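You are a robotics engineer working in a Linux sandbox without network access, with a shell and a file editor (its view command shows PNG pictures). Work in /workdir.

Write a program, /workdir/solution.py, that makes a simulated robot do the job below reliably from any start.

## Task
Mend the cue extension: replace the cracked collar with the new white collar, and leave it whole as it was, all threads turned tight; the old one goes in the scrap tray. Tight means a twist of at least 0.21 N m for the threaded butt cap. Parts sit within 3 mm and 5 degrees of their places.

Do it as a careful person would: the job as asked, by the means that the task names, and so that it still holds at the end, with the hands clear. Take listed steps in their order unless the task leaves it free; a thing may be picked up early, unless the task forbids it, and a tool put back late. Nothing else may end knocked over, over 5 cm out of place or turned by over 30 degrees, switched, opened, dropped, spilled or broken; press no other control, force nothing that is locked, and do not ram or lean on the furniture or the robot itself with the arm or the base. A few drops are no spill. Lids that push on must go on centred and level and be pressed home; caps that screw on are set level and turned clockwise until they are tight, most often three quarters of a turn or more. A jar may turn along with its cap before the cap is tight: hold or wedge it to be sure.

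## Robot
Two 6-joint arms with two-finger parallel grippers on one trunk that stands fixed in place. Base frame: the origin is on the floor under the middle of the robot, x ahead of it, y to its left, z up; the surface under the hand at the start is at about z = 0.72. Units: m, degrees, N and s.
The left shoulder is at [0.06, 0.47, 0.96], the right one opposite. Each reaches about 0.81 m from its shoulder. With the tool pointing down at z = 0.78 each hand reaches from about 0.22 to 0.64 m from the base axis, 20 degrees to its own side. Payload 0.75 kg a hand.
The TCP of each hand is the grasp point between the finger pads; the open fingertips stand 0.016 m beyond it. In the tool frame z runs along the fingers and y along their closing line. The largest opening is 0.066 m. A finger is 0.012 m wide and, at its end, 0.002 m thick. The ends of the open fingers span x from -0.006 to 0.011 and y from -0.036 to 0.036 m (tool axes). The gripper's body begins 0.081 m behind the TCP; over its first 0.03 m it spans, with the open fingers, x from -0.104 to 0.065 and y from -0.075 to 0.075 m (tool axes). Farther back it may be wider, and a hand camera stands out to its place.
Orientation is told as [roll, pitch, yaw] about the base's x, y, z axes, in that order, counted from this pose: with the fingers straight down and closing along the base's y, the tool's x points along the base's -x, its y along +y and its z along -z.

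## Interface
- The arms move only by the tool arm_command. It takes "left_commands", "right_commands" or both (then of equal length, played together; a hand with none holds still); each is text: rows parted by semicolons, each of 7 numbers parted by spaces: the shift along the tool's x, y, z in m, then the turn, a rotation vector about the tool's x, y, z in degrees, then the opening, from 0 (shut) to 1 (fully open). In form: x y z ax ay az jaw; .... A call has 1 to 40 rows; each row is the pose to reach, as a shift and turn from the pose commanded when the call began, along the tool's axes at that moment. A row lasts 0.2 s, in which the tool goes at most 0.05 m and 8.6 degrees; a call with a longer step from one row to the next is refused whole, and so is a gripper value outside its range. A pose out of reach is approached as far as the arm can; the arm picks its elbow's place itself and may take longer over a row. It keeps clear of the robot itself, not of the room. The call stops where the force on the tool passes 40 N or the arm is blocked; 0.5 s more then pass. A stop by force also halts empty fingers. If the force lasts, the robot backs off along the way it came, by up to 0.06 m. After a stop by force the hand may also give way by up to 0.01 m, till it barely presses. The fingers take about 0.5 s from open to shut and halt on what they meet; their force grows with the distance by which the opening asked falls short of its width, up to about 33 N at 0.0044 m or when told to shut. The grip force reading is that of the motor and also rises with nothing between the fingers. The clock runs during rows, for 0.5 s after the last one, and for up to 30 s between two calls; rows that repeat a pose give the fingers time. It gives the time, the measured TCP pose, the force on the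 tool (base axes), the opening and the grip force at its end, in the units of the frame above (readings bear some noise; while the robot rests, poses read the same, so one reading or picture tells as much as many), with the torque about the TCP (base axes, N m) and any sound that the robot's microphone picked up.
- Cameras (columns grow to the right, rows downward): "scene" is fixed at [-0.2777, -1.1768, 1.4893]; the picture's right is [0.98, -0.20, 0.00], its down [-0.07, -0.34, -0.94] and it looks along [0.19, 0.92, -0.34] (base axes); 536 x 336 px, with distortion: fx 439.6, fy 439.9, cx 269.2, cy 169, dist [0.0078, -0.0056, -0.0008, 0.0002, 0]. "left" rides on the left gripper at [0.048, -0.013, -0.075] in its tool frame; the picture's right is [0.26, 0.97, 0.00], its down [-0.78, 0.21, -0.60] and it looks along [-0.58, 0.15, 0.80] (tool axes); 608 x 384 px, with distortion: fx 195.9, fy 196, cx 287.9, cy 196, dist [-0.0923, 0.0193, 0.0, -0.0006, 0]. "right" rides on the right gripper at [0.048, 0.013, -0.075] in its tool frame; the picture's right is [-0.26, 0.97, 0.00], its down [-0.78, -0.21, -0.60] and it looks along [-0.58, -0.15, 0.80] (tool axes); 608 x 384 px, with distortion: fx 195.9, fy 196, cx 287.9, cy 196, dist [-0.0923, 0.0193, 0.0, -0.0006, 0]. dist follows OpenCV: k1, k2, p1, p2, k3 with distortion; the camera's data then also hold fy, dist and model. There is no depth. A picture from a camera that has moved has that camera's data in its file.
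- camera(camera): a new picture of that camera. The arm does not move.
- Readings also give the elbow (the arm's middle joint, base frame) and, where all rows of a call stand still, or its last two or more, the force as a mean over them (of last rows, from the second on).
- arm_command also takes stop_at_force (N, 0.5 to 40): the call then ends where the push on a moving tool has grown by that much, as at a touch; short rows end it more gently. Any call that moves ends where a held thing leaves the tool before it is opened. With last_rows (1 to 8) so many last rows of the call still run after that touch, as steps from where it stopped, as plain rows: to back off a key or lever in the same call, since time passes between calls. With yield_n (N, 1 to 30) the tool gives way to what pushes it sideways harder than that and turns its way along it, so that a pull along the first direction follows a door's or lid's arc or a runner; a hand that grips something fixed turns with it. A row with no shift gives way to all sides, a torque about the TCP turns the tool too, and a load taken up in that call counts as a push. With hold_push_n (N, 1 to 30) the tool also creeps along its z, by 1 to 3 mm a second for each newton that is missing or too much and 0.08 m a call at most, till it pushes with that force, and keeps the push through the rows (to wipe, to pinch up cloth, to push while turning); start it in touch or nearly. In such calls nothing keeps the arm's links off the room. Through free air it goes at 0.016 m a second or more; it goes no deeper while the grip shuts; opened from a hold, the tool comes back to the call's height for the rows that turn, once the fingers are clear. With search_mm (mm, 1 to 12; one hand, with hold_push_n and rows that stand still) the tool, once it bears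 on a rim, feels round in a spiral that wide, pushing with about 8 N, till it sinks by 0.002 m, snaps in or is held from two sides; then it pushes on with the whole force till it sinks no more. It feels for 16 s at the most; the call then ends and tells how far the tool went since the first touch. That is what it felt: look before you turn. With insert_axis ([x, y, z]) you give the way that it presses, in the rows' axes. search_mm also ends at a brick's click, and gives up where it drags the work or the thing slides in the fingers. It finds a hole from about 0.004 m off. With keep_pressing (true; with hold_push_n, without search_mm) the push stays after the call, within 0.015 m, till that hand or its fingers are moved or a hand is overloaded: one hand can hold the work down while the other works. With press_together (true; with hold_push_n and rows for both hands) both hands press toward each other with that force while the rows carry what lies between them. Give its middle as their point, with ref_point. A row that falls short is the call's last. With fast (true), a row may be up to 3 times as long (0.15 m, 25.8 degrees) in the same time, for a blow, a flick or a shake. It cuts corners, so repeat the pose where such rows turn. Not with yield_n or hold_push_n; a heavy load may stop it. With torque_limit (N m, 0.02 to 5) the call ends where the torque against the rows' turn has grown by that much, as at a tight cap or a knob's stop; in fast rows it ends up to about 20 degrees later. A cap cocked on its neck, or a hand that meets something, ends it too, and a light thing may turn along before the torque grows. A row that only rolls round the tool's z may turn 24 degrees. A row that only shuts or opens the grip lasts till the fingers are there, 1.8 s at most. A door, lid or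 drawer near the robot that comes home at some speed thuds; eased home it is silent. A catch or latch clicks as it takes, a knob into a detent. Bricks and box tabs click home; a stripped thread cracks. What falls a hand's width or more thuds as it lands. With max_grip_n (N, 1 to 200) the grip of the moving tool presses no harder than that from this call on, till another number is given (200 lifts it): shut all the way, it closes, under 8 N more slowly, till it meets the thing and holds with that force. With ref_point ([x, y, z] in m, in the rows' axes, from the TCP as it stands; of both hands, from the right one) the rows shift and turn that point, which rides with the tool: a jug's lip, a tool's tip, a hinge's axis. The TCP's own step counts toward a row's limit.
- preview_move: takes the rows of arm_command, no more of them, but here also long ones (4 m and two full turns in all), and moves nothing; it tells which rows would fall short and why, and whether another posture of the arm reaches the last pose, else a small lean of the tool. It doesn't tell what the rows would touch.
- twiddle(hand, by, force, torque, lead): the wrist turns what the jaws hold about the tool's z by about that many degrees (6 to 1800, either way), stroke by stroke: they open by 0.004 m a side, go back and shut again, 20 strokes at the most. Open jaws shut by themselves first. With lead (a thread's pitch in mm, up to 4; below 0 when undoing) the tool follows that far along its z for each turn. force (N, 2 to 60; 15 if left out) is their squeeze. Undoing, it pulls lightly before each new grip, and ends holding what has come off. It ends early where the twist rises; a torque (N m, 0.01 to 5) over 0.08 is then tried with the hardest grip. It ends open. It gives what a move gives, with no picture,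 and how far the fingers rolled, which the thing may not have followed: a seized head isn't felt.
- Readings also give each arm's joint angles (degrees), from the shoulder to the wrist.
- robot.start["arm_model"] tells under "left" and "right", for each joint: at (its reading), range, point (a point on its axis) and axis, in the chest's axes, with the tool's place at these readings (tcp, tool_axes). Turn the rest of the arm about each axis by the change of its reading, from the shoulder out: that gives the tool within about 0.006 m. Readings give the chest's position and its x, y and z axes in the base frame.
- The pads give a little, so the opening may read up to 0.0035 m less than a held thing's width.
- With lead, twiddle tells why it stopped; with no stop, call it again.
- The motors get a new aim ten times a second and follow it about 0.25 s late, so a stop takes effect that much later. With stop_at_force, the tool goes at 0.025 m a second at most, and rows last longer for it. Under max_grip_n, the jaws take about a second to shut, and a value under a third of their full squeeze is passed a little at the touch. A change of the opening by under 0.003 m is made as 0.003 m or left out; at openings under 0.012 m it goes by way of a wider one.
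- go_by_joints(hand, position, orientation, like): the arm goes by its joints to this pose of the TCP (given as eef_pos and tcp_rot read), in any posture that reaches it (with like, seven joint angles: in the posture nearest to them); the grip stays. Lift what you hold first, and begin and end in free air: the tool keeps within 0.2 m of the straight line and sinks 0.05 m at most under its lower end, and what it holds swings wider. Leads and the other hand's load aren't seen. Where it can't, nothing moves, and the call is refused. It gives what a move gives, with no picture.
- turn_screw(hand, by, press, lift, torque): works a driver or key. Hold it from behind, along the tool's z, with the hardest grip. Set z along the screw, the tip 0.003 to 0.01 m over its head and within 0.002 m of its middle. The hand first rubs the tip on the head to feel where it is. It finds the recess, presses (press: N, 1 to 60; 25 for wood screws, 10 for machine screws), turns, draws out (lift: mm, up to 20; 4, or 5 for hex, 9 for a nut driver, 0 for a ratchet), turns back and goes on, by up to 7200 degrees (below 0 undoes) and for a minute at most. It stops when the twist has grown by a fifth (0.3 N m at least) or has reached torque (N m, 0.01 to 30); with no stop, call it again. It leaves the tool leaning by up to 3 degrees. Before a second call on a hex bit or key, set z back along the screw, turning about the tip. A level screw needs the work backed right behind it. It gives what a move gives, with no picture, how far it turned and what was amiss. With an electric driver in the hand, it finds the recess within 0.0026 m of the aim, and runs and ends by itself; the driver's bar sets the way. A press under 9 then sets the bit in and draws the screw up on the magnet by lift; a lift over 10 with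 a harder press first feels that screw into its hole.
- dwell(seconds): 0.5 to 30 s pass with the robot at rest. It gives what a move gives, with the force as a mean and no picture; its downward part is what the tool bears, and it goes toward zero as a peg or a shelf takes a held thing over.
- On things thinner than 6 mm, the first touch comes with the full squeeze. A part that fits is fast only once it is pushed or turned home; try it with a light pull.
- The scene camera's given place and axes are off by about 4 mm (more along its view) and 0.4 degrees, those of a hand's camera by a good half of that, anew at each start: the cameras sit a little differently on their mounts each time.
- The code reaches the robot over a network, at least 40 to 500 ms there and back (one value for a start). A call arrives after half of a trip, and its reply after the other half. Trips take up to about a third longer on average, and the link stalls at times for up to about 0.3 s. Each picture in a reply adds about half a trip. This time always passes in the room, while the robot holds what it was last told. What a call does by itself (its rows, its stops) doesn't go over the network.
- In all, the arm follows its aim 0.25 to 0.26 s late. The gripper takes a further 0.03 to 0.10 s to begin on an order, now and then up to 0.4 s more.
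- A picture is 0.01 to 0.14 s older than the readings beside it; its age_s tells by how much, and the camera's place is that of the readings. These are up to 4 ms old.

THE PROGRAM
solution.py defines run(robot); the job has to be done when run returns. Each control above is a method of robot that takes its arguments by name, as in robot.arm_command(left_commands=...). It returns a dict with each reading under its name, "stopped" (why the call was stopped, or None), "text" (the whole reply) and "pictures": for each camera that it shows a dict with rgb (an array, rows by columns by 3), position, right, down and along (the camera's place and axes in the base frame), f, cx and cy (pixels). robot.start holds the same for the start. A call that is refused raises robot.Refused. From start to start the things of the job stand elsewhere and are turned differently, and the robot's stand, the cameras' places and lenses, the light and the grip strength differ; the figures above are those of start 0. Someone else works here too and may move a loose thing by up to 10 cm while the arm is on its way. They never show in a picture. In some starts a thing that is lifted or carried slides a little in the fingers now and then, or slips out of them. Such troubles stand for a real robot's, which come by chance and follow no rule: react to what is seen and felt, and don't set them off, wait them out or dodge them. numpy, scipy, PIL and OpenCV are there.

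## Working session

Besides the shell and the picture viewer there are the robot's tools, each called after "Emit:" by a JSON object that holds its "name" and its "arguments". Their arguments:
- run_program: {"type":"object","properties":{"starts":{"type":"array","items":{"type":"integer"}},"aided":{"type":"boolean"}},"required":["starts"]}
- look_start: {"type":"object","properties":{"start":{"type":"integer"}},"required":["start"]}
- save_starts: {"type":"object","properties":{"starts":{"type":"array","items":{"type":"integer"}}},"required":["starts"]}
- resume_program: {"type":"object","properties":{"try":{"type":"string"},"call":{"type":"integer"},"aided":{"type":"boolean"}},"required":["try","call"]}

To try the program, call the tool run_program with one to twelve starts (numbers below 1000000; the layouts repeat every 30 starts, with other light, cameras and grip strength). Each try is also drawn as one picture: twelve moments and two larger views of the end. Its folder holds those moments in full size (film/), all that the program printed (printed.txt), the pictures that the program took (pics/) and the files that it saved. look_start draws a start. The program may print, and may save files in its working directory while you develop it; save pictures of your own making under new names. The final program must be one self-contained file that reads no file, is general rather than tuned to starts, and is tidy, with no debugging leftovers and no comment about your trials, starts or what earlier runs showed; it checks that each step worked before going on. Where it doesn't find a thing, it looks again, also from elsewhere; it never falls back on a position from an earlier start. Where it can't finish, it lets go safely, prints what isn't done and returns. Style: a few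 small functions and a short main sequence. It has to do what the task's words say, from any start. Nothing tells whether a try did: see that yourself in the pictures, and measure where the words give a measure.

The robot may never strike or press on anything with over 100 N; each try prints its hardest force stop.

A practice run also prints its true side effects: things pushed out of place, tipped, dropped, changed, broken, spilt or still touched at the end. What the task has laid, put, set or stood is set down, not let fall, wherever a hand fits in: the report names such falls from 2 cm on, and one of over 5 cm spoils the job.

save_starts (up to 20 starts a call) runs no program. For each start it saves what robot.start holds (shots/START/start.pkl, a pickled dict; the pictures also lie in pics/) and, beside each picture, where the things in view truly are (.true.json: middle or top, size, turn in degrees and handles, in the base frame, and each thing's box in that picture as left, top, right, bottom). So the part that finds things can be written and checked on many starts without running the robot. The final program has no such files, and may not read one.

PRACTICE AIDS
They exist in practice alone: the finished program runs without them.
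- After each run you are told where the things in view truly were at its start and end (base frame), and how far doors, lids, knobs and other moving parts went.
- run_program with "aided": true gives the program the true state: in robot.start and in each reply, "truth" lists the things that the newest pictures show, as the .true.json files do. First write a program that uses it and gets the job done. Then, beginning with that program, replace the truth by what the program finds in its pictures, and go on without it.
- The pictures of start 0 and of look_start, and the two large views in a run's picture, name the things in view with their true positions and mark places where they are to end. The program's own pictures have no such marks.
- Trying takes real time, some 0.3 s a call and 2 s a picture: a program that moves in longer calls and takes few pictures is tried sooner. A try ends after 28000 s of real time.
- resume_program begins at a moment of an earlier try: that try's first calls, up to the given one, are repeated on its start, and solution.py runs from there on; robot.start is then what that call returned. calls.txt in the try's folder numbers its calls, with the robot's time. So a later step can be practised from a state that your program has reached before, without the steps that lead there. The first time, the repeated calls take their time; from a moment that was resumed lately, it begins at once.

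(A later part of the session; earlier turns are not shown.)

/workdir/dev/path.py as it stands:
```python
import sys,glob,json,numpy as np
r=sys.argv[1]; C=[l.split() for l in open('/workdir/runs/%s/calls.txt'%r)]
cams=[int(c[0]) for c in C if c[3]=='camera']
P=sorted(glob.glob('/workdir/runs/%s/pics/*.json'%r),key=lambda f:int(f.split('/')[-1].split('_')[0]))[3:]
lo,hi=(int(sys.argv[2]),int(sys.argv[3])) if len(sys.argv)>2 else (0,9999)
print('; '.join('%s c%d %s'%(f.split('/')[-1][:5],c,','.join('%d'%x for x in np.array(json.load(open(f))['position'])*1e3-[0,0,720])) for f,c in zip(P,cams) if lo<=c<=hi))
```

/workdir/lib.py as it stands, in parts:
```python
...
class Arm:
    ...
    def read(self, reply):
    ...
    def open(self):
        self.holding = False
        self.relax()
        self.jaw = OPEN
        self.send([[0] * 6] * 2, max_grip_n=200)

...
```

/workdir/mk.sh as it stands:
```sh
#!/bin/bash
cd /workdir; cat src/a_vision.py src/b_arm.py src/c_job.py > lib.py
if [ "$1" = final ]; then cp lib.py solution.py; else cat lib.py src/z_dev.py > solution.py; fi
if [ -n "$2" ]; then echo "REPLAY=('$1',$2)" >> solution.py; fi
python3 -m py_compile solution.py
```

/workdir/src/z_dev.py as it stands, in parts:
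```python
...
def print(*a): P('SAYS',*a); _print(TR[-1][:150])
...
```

Emit:
{"name": "run_program", "arguments": {"starts": [8010,8041,8063,8084,8129,8138,8178,8205,8240,8257,8290,8313]}}

```text
start 8010: the program ran to its end; ended at 962 s after 555 calls; force stops 0; side effects: none; picture: runs/033_start8010/film.png
truly, at the start (base frame, m): white collar middle [0.306, 0.049, 0.729], turned 108.0 degrees; silver trim ring middle [0.415, -0.04, 0.788], turned -90.0 degrees; red wooden sleeve middle [0.415, -0.04, 0.807], turned -90.0 degrees; brass balance weight middle [0.415, -0.04, 0.828], turned -90.0 degrees; blue inlay ring middle [0.415, -0.04, 0.84], turned -90.0 degrees; threaded butt cap middle [0.415, -0.04, 0.855], turned -90.0 degrees; push-on bumper middle [0.415, -0.04, 0.876], turned -90.0 degrees; cracked collar middle [0.415, -0.04, 0.774], turned -90.0 degrees; scrap tray top [0.455, -0.2, 0.724], turned -90.0 degrees; orange scrap tray middle [0.455, -0.2, 0.732], turned -90.0 degrees; red tape gun middle [0.364, 0.365, 0.749], turned 0.0 degrees; cue extension leaflet middle [0.619, -0.035, 0.853], turned -91.0 degrees
truly, at the end (base frame, m): white collar middle [0.415, -0.04, 0.774], turned 87.0 degrees; silver trim ring middle [0.415, -0.04, 0.788], turned -93.0 degrees; red wooden sleeve middle [0.415, -0.04, 0.807], turned -92.0 degrees; brass balance weight middle [0.415, -0.04, 0.828], turned -93.0 degrees; blue inlay ring middle [0.415, -0.04, 0.84], turned -93.0 degrees; threaded butt cap middle [0.415, -0.04, 0.855], turned -134.0 degrees; cracked collar middle [0.459, -0.2, 0.733], turned -107.0 degrees; scrap tray top [0.455, -0.2, 0.724], turned -90.0 degrees; red tape gun middle [0.364, 0.365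, 0.749], turned 0.0 degrees; orange scrap tray middle [0.455, -0.2, 0.732], turned -90.0 degrees; brown carton back bottom flap middle [0.316, 0.59, 0.731], turned to 0.0 degrees (shut 90.0, open 0.0); brown carton back wall middle [0.405, 0.59, 0.731], turned to 178.0 degrees (shut 90.0, open 0.0)
truly, parts that move: brown carton right bottom flap turns from 90 (shut) to 0 (open) degrees: -0 at the start, -0 to -0 on the way, -0 at the end; brown carton back bottom flap turns from 90 (shut) to 0 (open) degrees: 0 at the start, 0 to 0 on the way, 0 at the end; brown carton right wall turns from 90 (shut) to 0 (open) degrees: 2 at the start, 2 to 2 on the way, 2 at the end; brown carton back wall turns from 90 (shut) to 0 (open) degrees: 178 at the start, 178 to 178 on the way, 178 at the end
The cue extension is mended.

start 8041: the program ran to its end; ended at 876 s after 524 calls; force stops 0; side effects: none; picture: runs/033_start8041/film.png
truly, at the start (base frame, m): white collar middle [0.312, -0.135, 0.729], turned 48.0 degrees; silver trim ring middle [0.415, -0.04, 0.788], turned -90.0 degrees; red wooden sleeve middle [0.415, -0.04, 0.807], turned -90.0 degrees; brass balance weight middle [0.415, -0.04, 0.828], turned -90.0 degrees; blue inlay ring middle [0.415, -0.04, 0.84], turned -90.0 degrees; threaded butt cap middle [0.415, -0.04, 0.855], turned -90.0 degrees; push-on bumper middle [0.415, -0.04, 0.876], turned -90.0 degrees; cracked collar middle [0.415, -0.04, 0.774], turned -90.0 degrees; scrap tray top [0.334, 0.114, 0.724], turned -108.0 degrees; orange scrap tray middle [0.334, 0.114, 0.732], turned -108.0 degrees; red tape gun middle [0.364, 0.365, 0.749], turned 0.0 degrees
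truly, at the end (base frame, m): white collar middle [0.415, -0.04, 0.774], turned 43.0 degrees; silver trim ring middle [0.415, -0.04, 0.788], turned -85.0 degrees; red wooden sleeve middle [0.415, -0.04, 0.807], turned -94.0 degrees; brass balance weight middle [0.415, -0.04, 0.828], turned -93.0 degrees; blue inlay ring middle [0.415, -0.04, 0.84], turned -106.0 degrees; threaded butt cap middle [0.415, -0.04, 0.855], turned -128.0 degrees; push-on bumper middle [0.415, -0.04, 0.876], turned -101.0 degrees; cracked collar middle [0.34, 0.122, 0.733], turned -80.0 degrees; scrap tray top [0.334, 0.114, 0.724], turned -108.0 degrees; red tape gun middle [0.364, 0.365, 0.749], turned 0.0 degrees; orange scrap tray middle [0.334, 0.114, 0.732], turned -108.0 degrees; brown carton back bottom flap middle [0.316, 0.59, 0.731], turned to 0.0 degrees (shut 90.0, open 0.0); brown carton back wall middle [0.405, 0.59, 0.731], turned to 178.0 degrees (shut 90.0, open 0.0)
truly, parts that move: brown carton right bottom flap turns from 90 (shut) to 0 (open) degrees: -0 at the start, -0 to -0 on the way, -0 at the end; brown carton back bottom flap turns from 90 (shut) to 0 (open) degrees: 0 at the start, 0 to 0 on the way, 0 at the end; brown carton right wall turns from 90 (shut) to 0 (open) degrees: 2 at the start, 2 to 2 on the way, 2 at the end; brown carton back wall turns from 90 (shut) to 0 (open) degrees: 178 at the start, 178 to 178 on the way, 178 at the end
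The cue extension is mended.

start 8063: the program ran to its end; ended at 810 s after 564 calls; force stops 0; side effects: none; picture: runs/033_start8063/film.png
truly, at the start (base frame, m): white collar middle [0.49, 0.212, 0.729], turned 5.0 degrees; silver trim ring middle [0.515, 0.11, 0.788], turned -90.0 degrees; red wooden sleeve middle [0.515, 0.11, 0.807], turned -90.0 degrees; brass balance weight middle [0.515, 0.11, 0.828], turned -90.0 degrees; blue inlay ring middle [0.515, 0.11, 0.84], turned -90.0 degrees; threaded butt cap middle [0.515, 0.11, 0.855], turned -90.0 degrees; push-on bumper middle [0.515, 0.11, 0.876], turned -90.0 degrees; cracked collar middle [0.515, 0.11, 0.774], turned -90.0 degrees; scrap tray top [0.555, -0.05, 0.724], turned -90.0 degrees; orange scrap tray middle [0.555, -0.05, 0.732], turned -90.0 degrees; red tape gun middle [0.464, 0.515, 0.749], turned 0.0 degrees
truly, at the end (base frame, m): white collar middle [0.515, 0.11, 0.774], turned -7.0 degrees; silver trim ring middle [0.515, 0.11, 0.788], turned -85.0 degrees; red wooden sleeve middle [0.515, 0.11, 0.807], turned -89.0 degrees; brass balance weight middle [0.515, 0.109, 0.828], turned -75.0 degrees; blue inlay ring middle [0.515, 0.11, 0.84], turned -77.0 degrees; threaded butt cap middle [0.515, 0.11, 0.855], turned -116.0 degrees; push-on bumper middle [0.515, 0.11, 0.878], turned -90.0 degrees; cracked collar middle [0.562, -0.044, 0.733], turned -133.0 degrees; scrap tray top [0.555, -0.05, 0.724], turned -90.0 degrees; red tape gun middle [0.464, 0.515, 0.749], turned 0.0 degrees
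truly, parts that move: brown carton right top flap turns from 90 (shut) to 0 (open) degrees: -0 at the start, -0 to -0 on the way, -0 at the end; brown carton right wall turns from 90 (shut) to 0 (open) degrees: 2 at the start, 2 to 2 on the way, 2 at the end; brown carton back wall turns from 90 (shut) to 0 (open) degrees: 178 at the start, 178 to 178 on the way, 178 at the end; brown carton back bottom flap turns from 90 (shut) to 0 (open) degrees: 0 at the start, 0 to 0 on the way, 0 at the end; brown carton back top flap turns from 90 (shut) to 0 (open) degrees: 0 at the start, 0 to 0 on the way, 0 at the end
The cue extension is mended.

start 8084: the program ran to its end; ended at 1103 s after 587 calls; force stops 0; side effects: none; picture: runs/033_start8084/film.png
truly, at the start (base frame, m): white collar middle [0.395, 0.138, 0.729], turned 110.0 degrees; silver trim ring middle [0.465, 0.06, 0.788], turned -90.0 degrees; red wooden sleeve middle [0.465, 0.06, 0.807], turned -90.0 degrees; brass balance weight middle [0.465, 0.06, 0.828], turned -90.0 degrees; blue inlay ring middle [0.465, 0.06, 0.84], turned -90.0 degrees; threaded butt cap middle [0.465, 0.06, 0.855], turned -90.0 degrees; push-on bumper middle [0.465, 0.06, 0.876], turned -90.0 degrees; cracked collar middle [0.465, 0.06, 0.774], turned -90.0 degrees; scrap tray top [0.505, -0.1, 0.724], turned -90.0 degrees; red tape gun middle [0.414, 0.465, 0.749], turned 0.0 degrees; cue extension leaflet middle [0.704, 0.156, 0.853], turned -100.0 degrees; orange scrap tray middle [0.505, -0.1, 0.732], turned -90.0 degrees
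truly, at the end (base frame, m): white collar middle [0.465, 0.06, 0.774], turned 135.0 degrees; silver trim ring middle [0.465, 0.06, 0.788], turned -81.0 degrees; red wooden sleeve middle [0.465, 0.06, 0.807], turned -78.0 degrees; brass balance weight middle [0.465, 0.06, 0.828], turned -77.0 degrees; blue inlay ring middle [0.465, 0.06, 0.84], turned -83.0 degrees; threaded butt cap middle [0.465, 0.06, 0.855], turned -159.0 degrees; push-on bumper middle [0.465, 0.06, 0.876], turned -89.0 degrees; cracked collar middle [0.509, -0.093, 0.733], turned -101.0 degrees; scrap tray top [0.505, -0.1, 0.724], turned -90.0 degrees; red tape gun middle [0.414, 0.465, 0.749], turned 0.0 degrees
truly, parts that move: brown carton right top flap turns from 90 (shut) to 0 (open) degrees: -0 at the start, -0 to -0 on the way, -0 at the end; brown carton back wall turns from 90 (shut) to 0 (open) degrees: 178 at the start, 178 to 178 on the way, 178 at the end; brown carton back top flap turns from 90 (shut) to 0 (open) degrees: 0 at the start, 0 to 0 on the way, 0 at the end
The cue extension is mended.

start 8129: the program ran to its end; ended at 827 s after 540 calls; force stops 0; side effects: none; picture: runs/033_start8129/film.png
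truly, at the start (base frame, m): white collar middle [0.52, -0.217, 0.729], turned 74.0 degrees; silver trim ring middle [0.477, -0.18, 0.788], turned -135.0 degrees; red wooden sleeve middle [0.477, -0.18, 0.807], turned -135.0 degrees; brass balance weight middle [0.477, -0.18, 0.828], turned -135.0 degrees; blue inlay ring middle [0.477, -0.18, 0.84], turned -135.0 degrees; threaded butt cap middle [0.477, -0.18, 0.855], turned -135.0 degrees; push-on bumper middle [0.477, -0.18, 0.876], turned -135.0 degrees; cracked collar middle [0.477, -0.18, 0.774], turned -135.0 degrees; scrap tray top [0.416, -0.098, 0.724], turned -144.0 degrees; orange scrap tray middle [0.416, -0.098, 0.732], turned -144.0 degrees
truly, at the end (base frame, m): white collar middle [0.478, -0.18, 0.774], turned -21.0 degrees; silver trim ring middle [0.477, -0.18, 0.788], turned -142.0 degrees; red wooden sleeve middle [0.478, -0.18, 0.807], turned -168.0 degrees; brass balance weight middle [0.478, -0.18, 0.828], turned -137.0 degrees; blue inlay ring middle [0.477, -0.18, 0.84], turned -120.0 degrees; threaded butt cap middle [0.477, -0.18, 0.855], turned -158.0 degrees; push-on bumper middle [0.477, -0.18, 0.876], turned -137.0 degrees; scrap tray top [0.416, -0.098, 0.724], turned -144.0 degrees; orange scrap tray middle [0.416, -0.098, 0.732], turned -144.0 degrees
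Trying again: the silver ring is not where it was
The cue extension is mended.

start 8138: the program ran to its end; ended at 1042 s after 669 calls; force stops 0; side effects: none; picture: runs/033_start8138/film.png
truly, at the start (base frame, m): white collar middle [0.237, 0.15, 0.729], turned 142.0 degrees; silver trim ring middle [0.415, 0.06, 0.788], turned -90.0 degrees; red wooden sleeve middle [0.415, 0.06, 0.807], turned -90.0 degrees; brass balance weight middle [0.415, 0.06, 0.828], turned -90.0 degrees; blue inlay ring middle [0.415, 0.06, 0.84], turned -90.0 degrees; threaded butt cap middle [0.415, 0.06, 0.855], turned -90.0 degrees; push-on bumper middle [0.415, 0.06, 0.876], turned -90.0 degrees; cracked collar middle [0.415, 0.06, 0.774], turned -90.0 degrees; scrap tray top [0.455, -0.1, 0.724], turned -90.0 degrees; orange scrap tray middle [0.455, -0.1, 0.732], turned -90.0 degrees; red tape gun middle [0.364, 0.465, 0.749], turned 0.0 degrees; cue extension leaflet middle [0.667, 0.024, 0.853], turned -97.0 degrees
truly, at the end (base frame, m): threaded butt cap middle [0.415, 0.06, 0.855], turned -7.0 degrees; push-on bumper middle [0.415, 0.06, 0.876], turned -90.0 degrees; cracked collar middle [0.46, -0.094, 0.733], turned -117.0 degrees; scrap tray top [0.455, -0.1, 0.724], turned -90.0 degrees; red tape gun middle [0.364, 0.465, 0.749], turned 0.0 degrees; orange scrap tray middle [0.455, -0.1, 0.732], turned -90.0 degrees
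truly, parts that move: brown carton back wall turns from 90 (shut) to 0 (open) degrees: 178 at the start, 178 to 178 on the way, 178 at the end; brown carton back top flap turns from 90 (shut) to 0 (open) degrees: 0 at the start, 0 to 0 on the way, 0 at the end; brown carton back bottom flap turns from 90 (shut) to 0 (open) degrees: 0 at the start, 0 to 0 on the way, 0 at the end; brown carton right wall turns from 90 (shut) to 0 (open) degrees: 2 at the start, 2 to 2 on the way, 2 at the end; brown carton right top flap turns from 90 (shut) to 0 (open) degrees: -0 at the start, -0 to -0 on the way, -0 at the end; brown carton right bottom flap turns from 90 (shut) to 0 (open) degrees: -0 at the start, -0 to -0 on the way, -0 at the end
Trying again: the butt cap is not where it was
The cue extension is mended.

start 8178: the program ran to its end; ended at 924 s after 584 calls; force stops 0; side effects: none; picture: runs/033_start8178/film.png
truly, at the start (base frame, m): white collar middle [0.329, 0.15, 0.729], turned -63.0 degrees; silver trim ring middle [0.415, 0.06, 0.788], turned -90.0 degrees; red wooden sleeve middle [0.415, 0.06, 0.807], turned -90.0 degrees; brass balance weight middle [0.415, 0.06, 0.828], turned -90.0 degrees; blue inlay ring middle [0.415, 0.06, 0.84], turned -90.0 degrees; threaded butt cap middle [0.415, 0.06, 0.855], turned -90.0 degrees; push-on bumper middle [0.415, 0.06, 0.876], turned -90.0 degrees; cracked collar middle [0.415, 0.06, 0.774], turned -90.0 degrees; scrap tray top [0.455, -0.1, 0.724], turned -90.0 degrees; orange scrap tray middle [0.455, -0.1, 0.732], turned -90.0 degrees; cue extension leaflet middle [0.675, 0.075, 0.853], turned -105.0 degrees
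truly, at the end (base frame, m): threaded butt cap middle [0.415, 0.06, 0.855], turned -133.0 degrees; push-on bumper middle [0.415, 0.06, 0.876], turned -89.0 degrees; cracked collar middle [0.459, -0.098, 0.733], turned -138.0 degrees; scrap tray top [0.455, -0.1, 0.724], turned -90.0 degrees; red tape gun middle [0.364, 0.465, 0.749], turned 0.0 degrees; orange scrap tray middle [0.455, -0.1, 0.732], turned -90.0 degrees
truly, parts that move: brown carton back wall turns from 90 (shut) to 0 (open) degrees: 178 at the start, 178 to 178 on the way, 178 at the end; brown carton back top flap turns from 90 (shut) to 0 (open) degrees: 0 at the start, 0 to 0 on the way, 0 at the end
The cue extension is mended.

start 8205: the program ran to its end; ended at 926 s after 603 calls; force stops 0; side effects: none; picture: runs/033_start8205/film.png
truly, at the start (base frame, m): white collar middle [0.323, 0.131, 0.729], turned -164.0 degrees; silver trim ring middle [0.415, -0.04, 0.788], turned -90.0 degrees; red wooden sleeve middle [0.415, -0.04, 0.807], turned -90.0 degrees; brass balance weight middle [0.415, -0.04, 0.828], turned -90.0 degrees; blue inlay ring middle [0.415, -0.04, 0.84], turned -90.0 degrees; threaded butt cap middle [0.415, -0.04, 0.855], turned -90.0 degrees; push-on bumper middle [0.415, -0.04, 0.876], turned -90.0 degrees; cracked collar middle [0.415, -0.04, 0.774], turned -90.0 degrees; scrap tray top [0.455, -0.2, 0.724], turned -90.0 degrees; orange scrap tray middle [0.455, -0.2, 0.732], turned -90.0 degrees; cue extension leaflet middle [0.674, 0.018, 0.853], turned -97.0 degrees
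truly, at the end (base frame, m): white collar middle [0.415, -0.04, 0.774], turned 156.0 degrees; red wooden sleeve middle [0.415, -0.04, 0.807], turned -92.0 degrees; brass balance weight middle [0.415, -0.041, 0.828], turned -91.0 degrees; threaded butt cap middle [0.415, -0.04, 0.855], turned -121.0 degrees; push-on bumper middle [0.415, -0.04, 0.876], turned -91.0 degrees; cracked collar middle [0.461, -0.196, 0.733], turned -110.0 degrees; scrap tray top [0.455, -0.2, 0.724], turned -90.0 degrees; red tape gun middle [0.364, 0.365, 0.749], turned 0.0 degrees; orange scrap tray middle [0.455, -0.2, 0.732], turned -90.0 degrees; brown carton back bottom flap middle [0.316, 0.59, 0.731], turned to 0.0 degrees (shut 90.0, open 0.0)
truly, parts that move: brown carton right bottom flap turns from 90 (shut) to 0 (open) degrees: -0 at the start, -0 to -0 on the way, -0 at the end; brown carton back bottom flap turns from 90 (shut) to 0 (open) degrees: 0 at the start, 0 to 0 on the way, 0 at the end; brown carton right wall turns from 90 (shut) to 0 (open) degrees: 2 at the start, 2 to 2 on the way, 2 at the end; brown carton back wall turns from 90 (shut) to 0 (open) degrees: 178 at the start, 178 to 178 on the way, 178 at the end
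Trying again: the white collar is not where it was
The cue extension is mended.

start 8240: the program ran to its end; ended at 852 s after 570 calls; force stops 0; side effects: none; picture: runs/033_start8240/film.png
truly, at the start (base frame, m): white collar middle [0.33, 0.18, 0.729], turned 67.0 degrees; silver trim ring middle [0.415, -0.04, 0.788], turned -90.0 degrees; red wooden sleeve middle [0.415, -0.04, 0.807], turned -90.0 degrees; brass balance weight middle [0.415, -0.04, 0.828], turned -90.0 degrees; blue inlay ring middle [0.415, -0.04, 0.84], turned -90.0 degrees; threaded butt cap middle [0.415, -0.04, 0.855], turned -90.0 degrees; push-on bumper middle [0.415, -0.04, 0.876], turned -90.0 degrees; cracked collar middle [0.415, -0.04, 0.774], turned -90.0 degrees; scrap tray top [0.455, -0.2, 0.724], turned -90.0 degrees; red tape gun middle [0.364, 0.365, 0.749], turned 0.0 degrees; orange scrap tray middle [0.455, -0.2, 0.732], turned -90.0 degrees; cue extension leaflet middle [0.692, 0.068, 0.853], turned -109.0 degrees
truly, at the end (base frame, m): white collar middle [0.415, -0.04, 0.774], turned 46.0 degrees; silver trim ring middle [0.415, -0.04, 0.788], turned -92.0 degrees; red wooden sleeve middle [0.415, -0.04, 0.807], turned -92.0 degrees; brass balance weight middle [0.415, -0.04, 0.828], turned -92.0 degrees; blue inlay ring middle [0.415, -0.04, 0.84], turned -91.0 degrees; threaded butt cap middle [0.415, -0.04, 0.855], turned -60.0 degrees; push-on bumper middle [0.415, -0.04, 0.876], turned -91.0 degrees; cracked collar middle [0.468, -0.193, 0.733], turned -138.0 degrees; scrap tray top [0.455, -0.2, 0.724], turned -90.0 degrees; red tape gun middle [0.364, 0.365, 0.749], turned 0.0 degrees; orange scrap tray middle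 [0.455, -0.2, 0.732], turned -90.0 degrees; brown carton back bottom flap middle [0.316, 0.59, 0.731], turned to 0.0 degrees (shut 90.0, open 0.0); brown carton back wall middle [0.405, 0.59, 0.731], turned to 178.0 degrees (shut 90.0, open 0.0)
truly, parts that move: brown carton right bottom flap turns from 90 (shut) to 0 (open) degrees: -0 at the start, -0 to -0 on the way, -0 at the end; brown carton back bottom flap turns from 90 (shut) to 0 (open) degrees: 0 at the start, 0 to 0 on the way, 0 at the end; brown carton right wall turns from 90 (shut) to 0 (open) degrees: 2 at the start, 2 to 2 on the way, 2 at the end; brown carton back wall turns from 90 (shut) to 0 (open) degrees: 178 at the start, 178 to 178 on the way, 178 at the end; brown carton right top flap turns from 90 (shut) to 0 (open) degrees: -0 at the start, -0 to -0 on the way, -0 at the end; brown carton back top flap turns from 90 (shut) to 0 (open) degrees: 0 at the start, 0 to 0 on the way, 0 at the end
Trying again: the bumper is not where it was
The cue extension is mended.

start 8257: the program ran to its end; ended at 813 s after 533 calls; force stops 0; side effects: none; picture: runs/033_start8257/film.png
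truly, at the start (base frame, m): white collar middle [0.467, 0.294, 0.729], turned 134.0 degrees; silver trim ring middle [0.465, 0.16, 0.788], turned -90.0 degrees; red wooden sleeve middle [0.465, 0.16, 0.807], turned -90.0 degrees; brass balance weight middle [0.465, 0.16, 0.828], turned -90.0 degrees; blue inlay ring middle [0.465, 0.16, 0.84], turned -90.0 degrees; threaded butt cap middle [0.465, 0.16, 0.855], turned -90.0 degrees; push-on bumper middle [0.465, 0.16, 0.876], turned -90.0 degrees; cracked collar middle [0.465, 0.16, 0.774], turned -90.0 degrees; scrap tray top [0.505, 0.0, 0.724], turned -90.0 degrees; orange scrap tray middle [0.505, 0.0, 0.732], turned -90.0 degrees
truly, at the end (base frame, m): white collar middle [0.465, 0.16, 0.774], turned 165.0 degrees; red wooden sleeve middle [0.465, 0.159, 0.807], turned -89.0 degrees; brass balance weight middle [0.465, 0.16, 0.828], turned -75.0 degrees; threaded butt cap middle [0.465, 0.16, 0.855], turned -118.0 degrees; push-on bumper middle [0.465, 0.16, 0.876], turned -104.0 degrees; cracked collar middle [0.512, -0.005, 0.733], turned -85.0 degrees; scrap tray top [0.505, 0.0, 0.724], turned -90.0 degrees; red tape gun middle [0.414, 0.565, 0.749], turned 0.0 degrees
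truly, parts that move: brown carton right wall turns from 90 (shut) to 0 (open) degrees: 2 at the start, 2 to 2 on the way, 2 at the end; brown carton right top flap turns from 90 (shut) to 0 (open) degrees: -0 at the start, -0 to -0 on the way, -0 at the end; brown carton back wall turns from 90 (shut) to 0 (open) degrees: 178 at the start, 178 to 178 on the way, 178 at the end; brown carton back top flap turns from 90 (shut) to 0 (open) degrees: 0 at the start, 0 to 0 on the way, 0 at the end; brown carton back bottom flap turns from 90 (shut) to 0 (open) degrees: 0 at the start, 0 to 0 on the way, 0 at the end; brown carton right bottom flap turns from 90 (shut) to 0 (open) degrees: -0 at the start, -0 to -0 on the way, -0 at the end
The cue extension is mended.

start 8290: the program ran to its end; ended at 796 s after 527 calls; force stops 0; side effects: none; picture: runs/033_start8290/film.png
truly, at the start (base frame, m): white collar middle [0.376, 0.168, 0.729], turned 116.0 degrees; red wooden sleeve middle [0.465, 0.11, 0.807], turned -90.0 degrees; brass balance weight middle [0.465, 0.11, 0.828], turned -90.0 degrees; threaded butt cap middle [0.465, 0.11, 0.855], turned -90.0 degrees; push-on bumper middle [0.465, 0.11, 0.876], turned -90.0 degrees; cracked collar middle [0.465, 0.11, 0.774], turned -90.0 degrees; scrap tray top [0.505, -0.05, 0.724], turned -90.0 degrees; orange scrap tray middle [0.505, -0.05, 0.732], turned -90.0 degrees; red tape gun middle [0.414, 0.515, 0.749], turned 0.0 degrees
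truly, at the end (base frame, m): white collar middle [0.465, 0.109, 0.774], turned 136.0 degrees; red wooden sleeve middle [0.465, 0.11, 0.807], turned -81.0 degrees; brass balance weight middle [0.465, 0.11, 0.828], turned -112.0 degrees; blue inlay ring middle [0.465, 0.11, 0.84], turned -89.0 degrees; threaded butt cap middle [0.465, 0.11, 0.855], turned -126.0 degrees; push-on bumper middle [0.465, 0.11, 0.876], turned -76.0 degrees; cracked collar middle [0.508, -0.06, 0.733], turned -91.0 degrees; scrap tray top [0.505, -0.05, 0.724], turned -90.0 degrees; red tape gun middle [0.414, 0.515, 0.749], turned 0.0 degrees
truly, parts that move: brown carton right top flap turns from 90 (shut) to 0 (open) degrees: -0 at the start, -0 to -0 on the way, -0 at the end; brown carton right wall turns from 90 (shut) to 0 (open) degrees: 2 at the start, 2 to 2 on the way, 2 at the end
The cue extension is mended.

start 8313: the program ran to its end; ended at 1055 s after 601 calls; force stops 0; side effects: none; picture: runs/033_start8313/film.png
truly, at the start (base frame, m): white collar middle [0.4, 0.309, 0.729], turned 147.0 degrees; silver trim ring middle [0.465, 0.16, 0.788], turned -90.0 degrees; red wooden sleeve middle [0.465, 0.16, 0.807], turned -90.0 degrees; brass balance weight middle [0.465, 0.16, 0.828], turned -90.0 degrees; blue inlay ring middle [0.465, 0.16, 0.84], turned -90.0 degrees; threaded butt cap middle [0.465, 0.16, 0.855], turned -90.0 degrees; push-on bumper middle [0.465, 0.16, 0.876], turned -90.0 degrees; cracked collar middle [0.465, 0.16, 0.774], turned -90.0 degrees; scrap tray top [0.505, 0.0, 0.724], turned -90.0 degrees; red tape gun middle [0.414, 0.565, 0.749], turned 0.0 degrees; cue extension leaflet middle [0.716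, 0.228, 0.853], turned -101.0 degrees; orange scrap tray middle [0.505, 0.0, 0.732], turned -90.0 degrees
truly, at the end (base frame, m): cracked collar middle [0.512, -0.002, 0.733], turned -83.0 degrees; scrap tray top [0.505, 0.0, 0.724], turned -90.0 degrees; red tape gun middle [0.414, 0.565, 0.749], turned 0.0 degrees
truly, parts that move: brown carton right wall turns from 90 (shut) to 0 (open) degrees: 2 at the start, 2 to 2 on the way, 2 at the end; brown carton right top flap turns from 90 (shut) to 0 (open) degrees: -0 at the start, -0 to -0 on the way, -0 at the end; brown carton back wall turns from 90 (shut) to 0 (open) degrees: 178 at the start, 178 to 178 on the way, 178 at the end; brown carton back top flap turns from 90 (shut) to 0 (open) degrees: 0 at the start, 0 to 0 on the way, 0 at the end
Trying again: the red sleeve is not where it was
The cue extension is mended.
```

```bash
cd /workdir; tail -32 runs/033_start8063/calls.txt | tr '\n' ';'; ./mk.sh
```

```text
533 767.5 s arm_command;534 768.5 s arm_command;535 769.7 s arm_command;536 770.9 s arm_command;537 772.0 s arm_command;538 772.1 s camera;539 772.3 s camera;540 773.8 s arm_command;541 773.9 s camera;542 775.4 s arm_command;543 776.4 s arm_command;544 777.5 s arm_command;545 778.5 s arm_command;546 780.2 s arm_command;547 781.8 s arm_command;548 783.4 s arm_command;549 785.0 s arm_command;550 786.6 s arm_command;551 788.2 s arm_command;552 789.4 s arm_command;553 790.4 s arm_command;554 791.8 s arm_command;555 791.9 s camera;556 793.6 s arm_command;557 793.8 s camera;558 797.9 s arm_command;559 802.5 s arm_command;560 802.6 s camera;561 804.4 s arm_command;562 805.4 s arm_command;563 805.5 s camera;564 810.1 s arm_command;
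```

Emit:
{"name": "run_program", "arguments": {"starts": [8063], "aided": true}}

```text
start 8063: the program ran to its end; ended at 859 s after 604 calls; force stops 0; side effects: none; picture: runs/034_start8063/film.png
truly, at the start (base frame, m): white collar middle [0.49, 0.212, 0.729], turned 5.0 degrees; silver trim ring middle [0.515, 0.11, 0.788], turned -90.0 degrees; red wooden sleeve middle [0.515, 0.11, 0.807], turned -90.0 degrees; brass balance weight middle [0.515, 0.11, 0.828], turned -90.0 degrees; blue inlay ring middle [0.515, 0.11, 0.84], turned -90.0 degrees; threaded butt cap middle [0.515, 0.11, 0.855], turned -90.0 degrees; push-on bumper middle [0.515, 0.11, 0.876], turned -90.0 degrees; cracked collar middle [0.515, 0.11, 0.774], turned -90.0 degrees; scrap tray top [0.555, -0.05, 0.724], turned -90.0 degrees; orange scrap tray middle [0.555, -0.05, 0.732], turned -90.0 degrees; red tape gun middle [0.464, 0.515, 0.749], turned 0.0 degrees
truly, at the end (base frame, m): white collar middle [0.515, 0.11, 0.774], turned -1.0 degrees; silver trim ring middle [0.515, 0.11, 0.788], turned -90.0 degrees; red wooden sleeve middle [0.515, 0.11, 0.807], turned -90.0 degrees; brass balance weight middle [0.515, 0.11, 0.828], turned -75.0 degrees; blue inlay ring middle [0.515, 0.109, 0.84], turned -106.0 degrees; threaded butt cap middle [0.515, 0.11, 0.855], turned -117.0 degrees; push-on bumper middle [0.515, 0.11, 0.876], turned -90.0 degrees; cracked collar middle [0.563, -0.045, 0.733], turned -154.0 degrees; scrap tray top [0.555, -0.05, 0.724], turned -90.0 degrees; red tape gun middle [0.464, 0.515, 0.749], turned 0.0 degrees
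truly, parts that move: brown carton right top flap turns from 90 (shut) to 0 (open) degrees: -0 at the start, -0 to -0 on the way, -0 at the end; brown carton right wall turns from 90 (shut) to 0 (open) degrees: 2 at the start, 2 to 2 on the way, 2 at the end; brown carton back wall turns from 90 (shut) to 0 (open) degrees: 178 at the start, 178 to 178 on the way, 178 at the end; brown carton back bottom flap turns from 90 (shut) to 0 (open) degrees: 0 at the start, 0 to 0 on the way, 0 at the end; brown carton back top flap turns from 90 (shut) to 0 (open) degrees: 0 at the start, 0 to 0 on the way, 0 at the end
#256 SAYS Trying again: the cracked collar is not where it was
#603 SAYS The cue extension is mended.
```

```bash
cd /workdir; awk '/PUT_ON bumper/{f=1} f' runs/034_start8063/trace.txt | tail -32 | cut -c1-150; grep -n "def press_home" -A22 src/c_job.py; python3 - <<'E'
import glob,re,numpy as np
num=lambda s:np.array([float(x) for x in re.findall(r'-?\d+\.?\d*',s)])
o=[];n=0
for f in sorted(glob.glob('runs/0[123]*/trace.txt')):
    L=open(f).read().split('\n'); I=[i for i,l in enumerate(L) if 'press_home' in l]
    for i in I:
        F=[];j=i+1;snap=False;k=0
        while j<len(L) and 'PUT_ON' not in L[j]:
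            if ' press z' in L[j]: k=0
            if ' bear ' in L[j]: F.append(num(L[j].split('bear')[1])[5]); k+=1
            snap|='snap' in L[j]
            j+=1
        n+=1
        if F: o.append('%s:%d:%.0f%s'%(f[5:-10].split('start')[1],k,max(F),'' if snap else ' NOSNAP'))
        elif not snap: o.append(f[5:-10]+' nosnap?')
print(n,' '.join(o))
E
```

```text
#562  hold [ 1.92  0.07 20.14] lean 10.0 0.78 at [510.51 129.84 173.18]  TRUE [511. 111. 176.] t0
#565   settle x3 [-0.71 -0.07 -1.07]
#566   shut 0.0269
#567  hold [ 2.66 -0.14 18.57] lean 10.0 0.90 at [511.41 129.51 163.75]  TRUE [513. 111. 165.] t0
#569   settle x2 [ 0.11  0.08 -2.1 ]
#570   press z 169.1 [-0.28  0.52  2.35] F 2.9
#571   press z 168.1 [-0.38  0.71  3.35] F 2.9
#573 PUT_ON bumper
#576  spot [513.84 128.57 146.62] 0.99 0.88  TRUE [515. 110. 149.] t0
#577  cocked False  TRUE [515. 110. 149.] t0
#577 press_home left lean 10.0
#580   shut 0.0
#584   settle x4 [-0.94 -0.04 -1.73]
#586   bear [515.98 127.29 188.07] [-9.5, 6.1, 0.0]
#586   press z 188.1 [0.26 0.22 1.83] F 0.0
#587   bear [517.02 126.46 186.13] [15.2, -11.9, 0.3]
#587   press z 186.1 [ 1.3  -0.61  3.88] F 0.3
#588   bear [517.08 126.41 181.88] [18.5, -14.1, 1.3]
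#588   press z 181.9 [ 1.37 -0.65  3.63] F 1.3
#589   bear [517.25 126.37 181.88] [14.3, -12.0, 4.6]
#589   press z 181.9 [ 1.53 -0.7   7.64] F 4.6
#590   bear [516.73 126.91 182.01] [0.9, -1.1, 11.7]
#591   bear [516.32 127.24 182.  ] [0.3, 0.8, 3.8]
#592   HEARD snap
#592   bear [516.54 127.56 180.89] [-8.4, 6.9, 15.0]
#595 PUT_ON bumper
#597  spot [513.65 128.92 145.67] 0.99 0.90  TRUE [515. 110. 147.] t0
#597 SCRAP cracked collar
#599   FAR z 179.6 [ -1.64  -4.5  -15.4 ] F -0.3
#600  spot [558.27 -26.88   6.17] 0.98 0.89  TRUE [563. -45.   4.] t0
#603  tray [556. -28.   0.] 0.0
#603 SAYS The cue extension is mended.
472:    def press_home(self):
473-        """Press the bumper with the shut fingertips, ever harder, until it snaps in."""
474-        arm = self.arm
475-        R = arm.eased(self.rod(CLEAR + 0.02), hand_axes(arm.facing(self.rod(0))))
476-        p = self.rod(BUMPER.seat + BUMPER.height + 0.002) - R @ PAD
477-        self.travel(p + 0.012 * UP, R)
478-        self.look(at_vise=True)
479-        arm.shut(holding=False)
480-        arm.settle(p + 0.008 * UP, R)
481-        arm.lower_until_touch(p, R)
482-        for force in range(8, 45, 4):
483-            slid_off = np.linalg.norm(arm.pose()[0] - p) > 0.012
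484-            if "snap" in arm.heard or arm.push > 32 or slid_off:
485-                break
486-            arm.follow(list(np.linspace(arm.aim, arm.pushing(force), 4)), pressing=True)
487-        arm.relax()
488-        arm.move((p + 0.012 * UP, R))
489-        arm.open()
490-        if "snap" in arm.heard or self.measure(BUMPER)[2] < BUMPER.seat + 0.0005:
491-            self.fast.add(BUMPER)
492-
493-    def grasp_cap(self, wrist):
494-        """Take the cap on the wrist's axis, with the wrist rolled to that angle."""
69 89:3:16 113:3:18 44:2:10 64:4:23 80:2:24 121:2:11 122:3:17 123:3:18 126:2:12 127:2:17 128:3:23 129:3:18 130:3:22 131:4:17 132:4:18 133:2:15 136:2:13 150:4:21 155:3:20 165:3:21 167:3:18 168:4:18 169:1:9 171:3:15 172:2:16 174:2:15 175:4:22 178:4:18 179:2:22 3095:3:27 3189:3:24 5039:4:23 5041:2:21 5108:4:27 5145:7:29 5145:0:6 NOSNAP 5009:3:17 5063:2:13 5180:3:16 5431:2:14 5460:3:23 5494:3:19 5526:2:20 5566:3:20 5599:4:17 5634:3:17 5668:3:21 5401:2:11 5494:3:24 6001:4:19 6031:2:15 6060:4:21 6105:2:15 6140:3:15 6158:5:27 6199:3:19 6239:3:18 6263:2:16 6284:3:16 7248:7:33 NOSNAP 7248:1:7 130:4:20 178:3:15 179:3:20 5460:4:24 6158:3:14 7248:3:14 8063:3:15
```

```bash
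cd /workdir; python3 dev/path.py 033_start8063 | tail -12; python3 - <<'E'
import cv2,glob,numpy as np
n=lambda f:int(f.split('/')[-1].split('_')[0])
P=sorted(glob.glob('runs/033_start8063/pics/*_left.png'),key=n)[-7:]
print(P)
ims=[]
for f in P[:6]:
    im=cv2.imread(f)[::-1,::-1]
    im=(255*(im/255.)**.55).astype('u1')[150:330,260:380]
    im=cv2.resize(im,None,fx=2.3,fy=2.3,interpolation=cv2.INTER_CUBIC); cv2.putText(im,str(n(f)),(4,16),0,.55,(0,255,255),2)
    ims.append(im)
cv2.imwrite('/tmp/m.png',np.hstack(ims))
E
```

```text
005_l c4 368,131,357; 008_l c6 432,180,315; 009_l c7 432,180,315; 010_l c8 432,180,315; 012_l c10 457,239,295; 014_l c12 384,135,274; 017_l c14 462,136,264; 020_l c16 429,144,323; 022_l c18 375,114,335; 025_l c20 436,231,263; 027_l c22 459,133,258; 030_l c24 460,133,260; 033_l c27 463,136,259; 035_l c29 462,137,231; 040_l c33 462,133,258; 043_l c35 342,112,264; 057_l c47 345,148,261; 060_l c49 460,137,262; 065_l c53 565,104,223; 077_l c63 568,104,222; 091_l c74 566,106,212; 103_l c84 565,105,227; 113_l c92 565,106,228; 121_l c99 466,132,268; 123_l c101 400,181,275; 137_l c113 375,219,262; 140_l c115 463,137,259; 143_l c118 462,135,218; 145_l c120 462,134,200; 148_l c123 463,134,260; 151_l c125 463,279,263; 164_l c137 476,279,260; 166_l c139 460,132,262; 169_l c142 463,137,213; 172_l c144 463,136,184; 177_l c149 463,134,258; 180_l c151 379,273,264; 192_l c162 377,274,259; 194_l c164 461,133,258; 197_l c167 461,137,198; 199_l c169 464,135,169; 208_l c177 463,134,270; 210_l c179 313,95,276; 223_l c191 314,91,260; 226_l c193 464,133,260; 229_l c196 463,134,170; 231_l c198 464,136,149; 237_l c204 461,135,255; 240_l c206 423,312,266; 251_l c217 425,321,259; 254_l c219 460,134,259; 256_l c221 439,65,234; 259_l c224 451,145,142; 261_l c226 449,145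,121; 265_l c230 450,146,247; 268_l c232 246,99,251; 270_l c234 337,102,247; 283_l c246 377,48,263; 286_r c249 362,-52,292; 287_r c250 362,-52,292; 289_r c252 306,-12,282; 291_r c254 424,-98,261; 293_r c256 465,-108,248; 298_r c260 386,-35,102; 300_r c262 381,-35,85; 305_r c267 383,-38,112; 308_r c270 495,-82,252; 309_r c271 495,-82,252; 321_r c282 473,-101,246; 323_r c284 469,-103,247; 327_l c287 429,234,253; 330_l c290 439,229,109; 332_l c292 435,231,93; 335_l c295 434,232,122; 338_l c298 464,136,266; 341_l c301 462,135,259; 352_l c311 464,134,263; 354_l c313 427,321,265; 357_l c316 420,325,115; 359_l c318 427,320,86; 364_l c322 429,321,113; 367_l c325 464,134,256; 371_l c329 464,135,248; 381_l c338 463,135,261; 383_l c340 314,89,265; 386_l c343 317,90,119; 388_l c345 315,91,93; 393_l c350 317,88,128; 396_l c353 464,133,269; 401_l c358 462,136,262; 410_l c366 465,134,264; 412_l c368 377,271,265; 415_l c371 385,287,102; 417_l c373 386,287,87; 422_l c378 384,288,114; 426_l c381 461,134,259; 430_l c385 462,136,251; 441_l c396 462,131,265; 443_l c398 478,281,261; 446_l c401 478,276,99; 449_l c403 476,277,85; 453_l c407 474,277,110; 456_l c410 462,138,261; 459_l c413 461,135,248; 469_l c423 463,135,263; 471_l c425 373,220,263; 475_l c428 385,186,124; 477_l c430 384,186,94; 480_l c433 384,187,122; 483_l c436 466,132,268; 486_l c439 468,130,257; 494_l c447 463,135,262; 498_l c451 551,72,224; 515_l c466 550,75,222; 524_l c475 553,75,224; 536_l c486 549,75,218; 546_l c495 550,76,214; 557_l c506 500,157,218; 561_l c509 463,137,261; 563_l c511 343,145,265; 566_l c514 344,145,111; 568_l c516 346,145,84; 572_l c520 343,147,113; 575_l c523 460,138,261; 581_l c529 461,136,252; 590_l c538 464,135,263; 591_l c539 464,135,263; 593_l c541 468,131,268; 608_l c555 469,130,264; 610_l c557 462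,136,262; 613_r c560 469,-101,233; 616_r c563 468,-103,247
['runs/033_start8063/pics/575_left.png', 'runs/033_start8063/pics/581_left.png', 'runs/033_start8063/pics/590_left.png', 'runs/033_start8063/pics/591_left.png', 'runs/033_start8063/pics/593_left.png', 'runs/033_start8063/pics/608_left.png', 'runs/033_start8063/pics/610_left.png']
```

View /tmp/m.png

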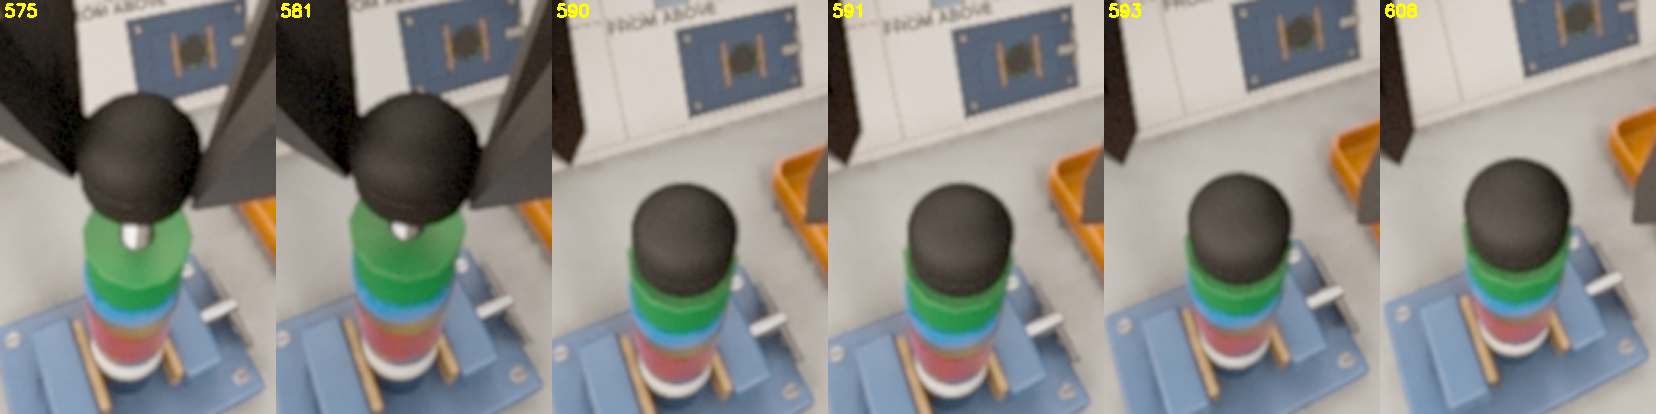

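```bash
cd /workdir; cat > solution.py <<'E'
def run(robot):
    s = robot.start
    print({k: s.get(k) for k in ("left_eef_pos", "left_tcp_rot", "left_ft_force", "left_gripper_width", "heard", "stopped")})
E
```

```text
(no output)
```

Emit:
{"name": "resume_program", "arguments": {"try": "033_start8063", "call": 545}}

```text
start 8063: the program ran to its end; ended at 779 s after 0 calls; force stops 0; side effects: none; picture: runs/035_start8063/film.png
truly, at the start (base frame, m): white collar middle [0.49, 0.212, 0.729], turned 5.0 degrees; silver trim ring middle [0.515, 0.11, 0.788], turned -90.0 degrees; red wooden sleeve middle [0.515, 0.11, 0.807], turned -90.0 degrees; brass balance weight middle [0.515, 0.11, 0.828], turned -90.0 degrees; blue inlay ring middle [0.515, 0.11, 0.84], turned -90.0 degrees; threaded butt cap middle [0.515, 0.11, 0.855], turned -90.0 degrees; push-on bumper middle [0.515, 0.11, 0.876], turned -90.0 degrees; cracked collar middle [0.515, 0.11, 0.774], turned -90.0 degrees; scrap tray top [0.555, -0.05, 0.724], turned -90.0 degrees; orange scrap tray middle [0.555, -0.05, 0.732], turned -90.0 degrees; red tape gun middle [0.464, 0.515, 0.749], turned 0.0 degrees
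truly, at the end (base frame, m): white collar middle [0.515, 0.11, 0.774], turned -7.0 degrees; silver trim ring middle [0.515, 0.11, 0.788], turned -85.0 degrees; red wooden sleeve middle [0.515, 0.11, 0.807], turned -89.0 degrees; brass balance weight middle [0.515, 0.109, 0.828], turned -75.0 degrees; blue inlay ring middle [0.515, 0.11, 0.84], turned -77.0 degrees; threaded butt cap middle [0.515, 0.11, 0.855], turned -116.0 degrees; push-on bumper middle [0.515, 0.11, 0.878], turned -90.0 degrees; cracked collar middle [0.562, -0.044, 0.733], turned -133.0 degrees; scrap tray top [0.555, -0.05, 0.724], turned -90.0 degrees; orange scrap tray middle [0.555, -0.05, 0.732], turned -90.0 degrees; cue extension leaflet middle [0.76, 0.083, 0.853], turned -91.0 degrees; red tape gun middle [0.464, 0.515, 0.749], turned 0.0 degrees
truly, parts that move: brown carton right wall turns from 90 (shut) to 0 (open) degrees: 2 at the start, 2 to 2 on the way, 2 at the end; brown carton right bottom flap turns from 90 (shut) to 0 (open) degrees: -0 at the start, -0 to -0 on the way, -0 at the end; brown carton back wall turns from 90 (shut) to 0 (open) degrees: 178 at the start, 178 to 178 on the way, 178 at the end; brown carton back bottom flap turns from 90 (shut) to 0 (open) degrees: 0 at the start, 0 to 0 on the way, 0 at the end
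{'left_eef_pos': [0.5198, 0.1108, 0.9125], 'left_tcp_rot': [2.4, -2.1, -38.9], 'left_ft_force': [0.9, -2.0, 0.0], 'left_gripper_width': 0.0, 'heard': None, 'stopped': None}
```

Emit:
{"name": "resume_program", "arguments": {"try": "033_start8063", "call": 549}}

```text
start 8063: the program ran to its end; ended at 785 s after 0 calls; force stops 0; side effects: ce bumper is still touched; picture: runs/036_start8063/film.png
truly, at the start (base frame, m): white collar middle [0.49, 0.212, 0.729], turned 5.0 degrees; silver trim ring middle [0.515, 0.11, 0.788], turned -90.0 degrees; red wooden sleeve middle [0.515, 0.11, 0.807], turned -90.0 degrees; brass balance weight middle [0.515, 0.11, 0.828], turned -90.0 degrees; blue inlay ring middle [0.515, 0.11, 0.84], turned -90.0 degrees; threaded butt cap middle [0.515, 0.11, 0.855], turned -90.0 degrees; push-on bumper middle [0.515, 0.11, 0.876], turned -90.0 degrees; cracked collar middle [0.515, 0.11, 0.774], turned -90.0 degrees; scrap tray top [0.555, -0.05, 0.724], turned -90.0 degrees; orange scrap tray middle [0.555, -0.05, 0.732], turned -90.0 degrees; red tape gun middle [0.464, 0.515, 0.749], turned 0.0 degrees
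truly, at the end (base frame, m): white collar middle [0.515, 0.11, 0.774], turned -7.0 degrees; silver trim ring middle [0.515, 0.11, 0.788], turned -85.0 degrees; red wooden sleeve middle [0.515, 0.11, 0.807], turned -89.0 degrees; brass balance weight middle [0.515, 0.109, 0.828], turned -75.0 degrees; blue inlay ring middle [0.515, 0.11, 0.84], turned -77.0 degrees; threaded butt cap middle [0.515, 0.11, 0.855], turned -116.0 degrees; push-on bumper middle [0.514, 0.11, 0.877], turned -89.0 degrees; cracked collar middle [0.562, -0.044, 0.733], turned -133.0 degrees; scrap tray top [0.555, -0.05, 0.724], turned -90.0 degrees; orange scrap tray middle [0.555, -0.05, 0.732], turned -90.0 degrees; cue extension leaflet middle [0.76, 0.083, 0.853], turned -91.0 degrees; red tape gun middle [0.464, 0.515, 0.749], turned 0.0 degrees
{'left_eef_pos': [0.5152, 0.111, 0.9005], 'left_tcp_rot': [0.4, -0.7, -38.7], 'left_ft_force': [4.4, -4.5, 26.2], 'left_gripper_width': 0.0, 'heard': None, 'stopped': None}
```

Emit:
{"name": "resume_program", "arguments": {"try": "033_start8063", "call": 551}}

```text
start 8063: the program ran to its end; ended at 788 s after 0 calls; force stops 0; side effects: ce bumper is still touched; picture: runs/037_start8063/film.png
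truly, at the start (base frame, m): white collar middle [0.49, 0.212, 0.729], turned 5.0 degrees; silver trim ring middle [0.515, 0.11, 0.788], turned -90.0 degrees; red wooden sleeve middle [0.515, 0.11, 0.807], turned -90.0 degrees; brass balance weight middle [0.515, 0.11, 0.828], turned -90.0 degrees; blue inlay ring middle [0.515, 0.11, 0.84], turned -90.0 degrees; threaded butt cap middle [0.515, 0.11, 0.855], turned -90.0 degrees; push-on bumper middle [0.515, 0.11, 0.876], turned -90.0 degrees; cracked collar middle [0.515, 0.11, 0.774], turned -90.0 degrees; scrap tray top [0.555, -0.05, 0.724], turned -90.0 degrees; orange scrap tray middle [0.555, -0.05, 0.732], turned -90.0 degrees; red tape gun middle [0.464, 0.515, 0.749], turned 0.0 degrees
truly, at the end (base frame, m): white collar middle [0.515, 0.11, 0.774], turned -7.0 degrees; silver trim ring middle [0.515, 0.11, 0.788], turned -85.0 degrees; red wooden sleeve middle [0.515, 0.11, 0.807], turned -89.0 degrees; brass balance weight middle [0.515, 0.109, 0.828], turned -75.0 degrees; blue inlay ring middle [0.515, 0.11, 0.84], turned -77.0 degrees; threaded butt cap middle [0.515, 0.11, 0.855], turned -116.0 degrees; push-on bumper middle [0.514, 0.11, 0.877], turned -89.0 degrees; cracked collar middle [0.562, -0.044, 0.733], turned -133.0 degrees; scrap tray top [0.555, -0.05, 0.724], turned -90.0 degrees; orange scrap tray middle [0.555, -0.05, 0.732], turned -90.0 degrees; cue extension leaflet middle [0.76, 0.083, 0.853], turned -91.0 degrees; red tape gun middle [0.464, 0.515, 0.749], turned 0.0 degrees
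{'left_eef_pos': [0.5151, 0.1114, 0.9004], 'left_tcp_rot': [-0.3, -1.0, -38.9], 'left_ft_force': [-4.1, 2.2, 32.5], 'left_gripper_width': 0.0, 'heard': None, 'stopped': None}
```

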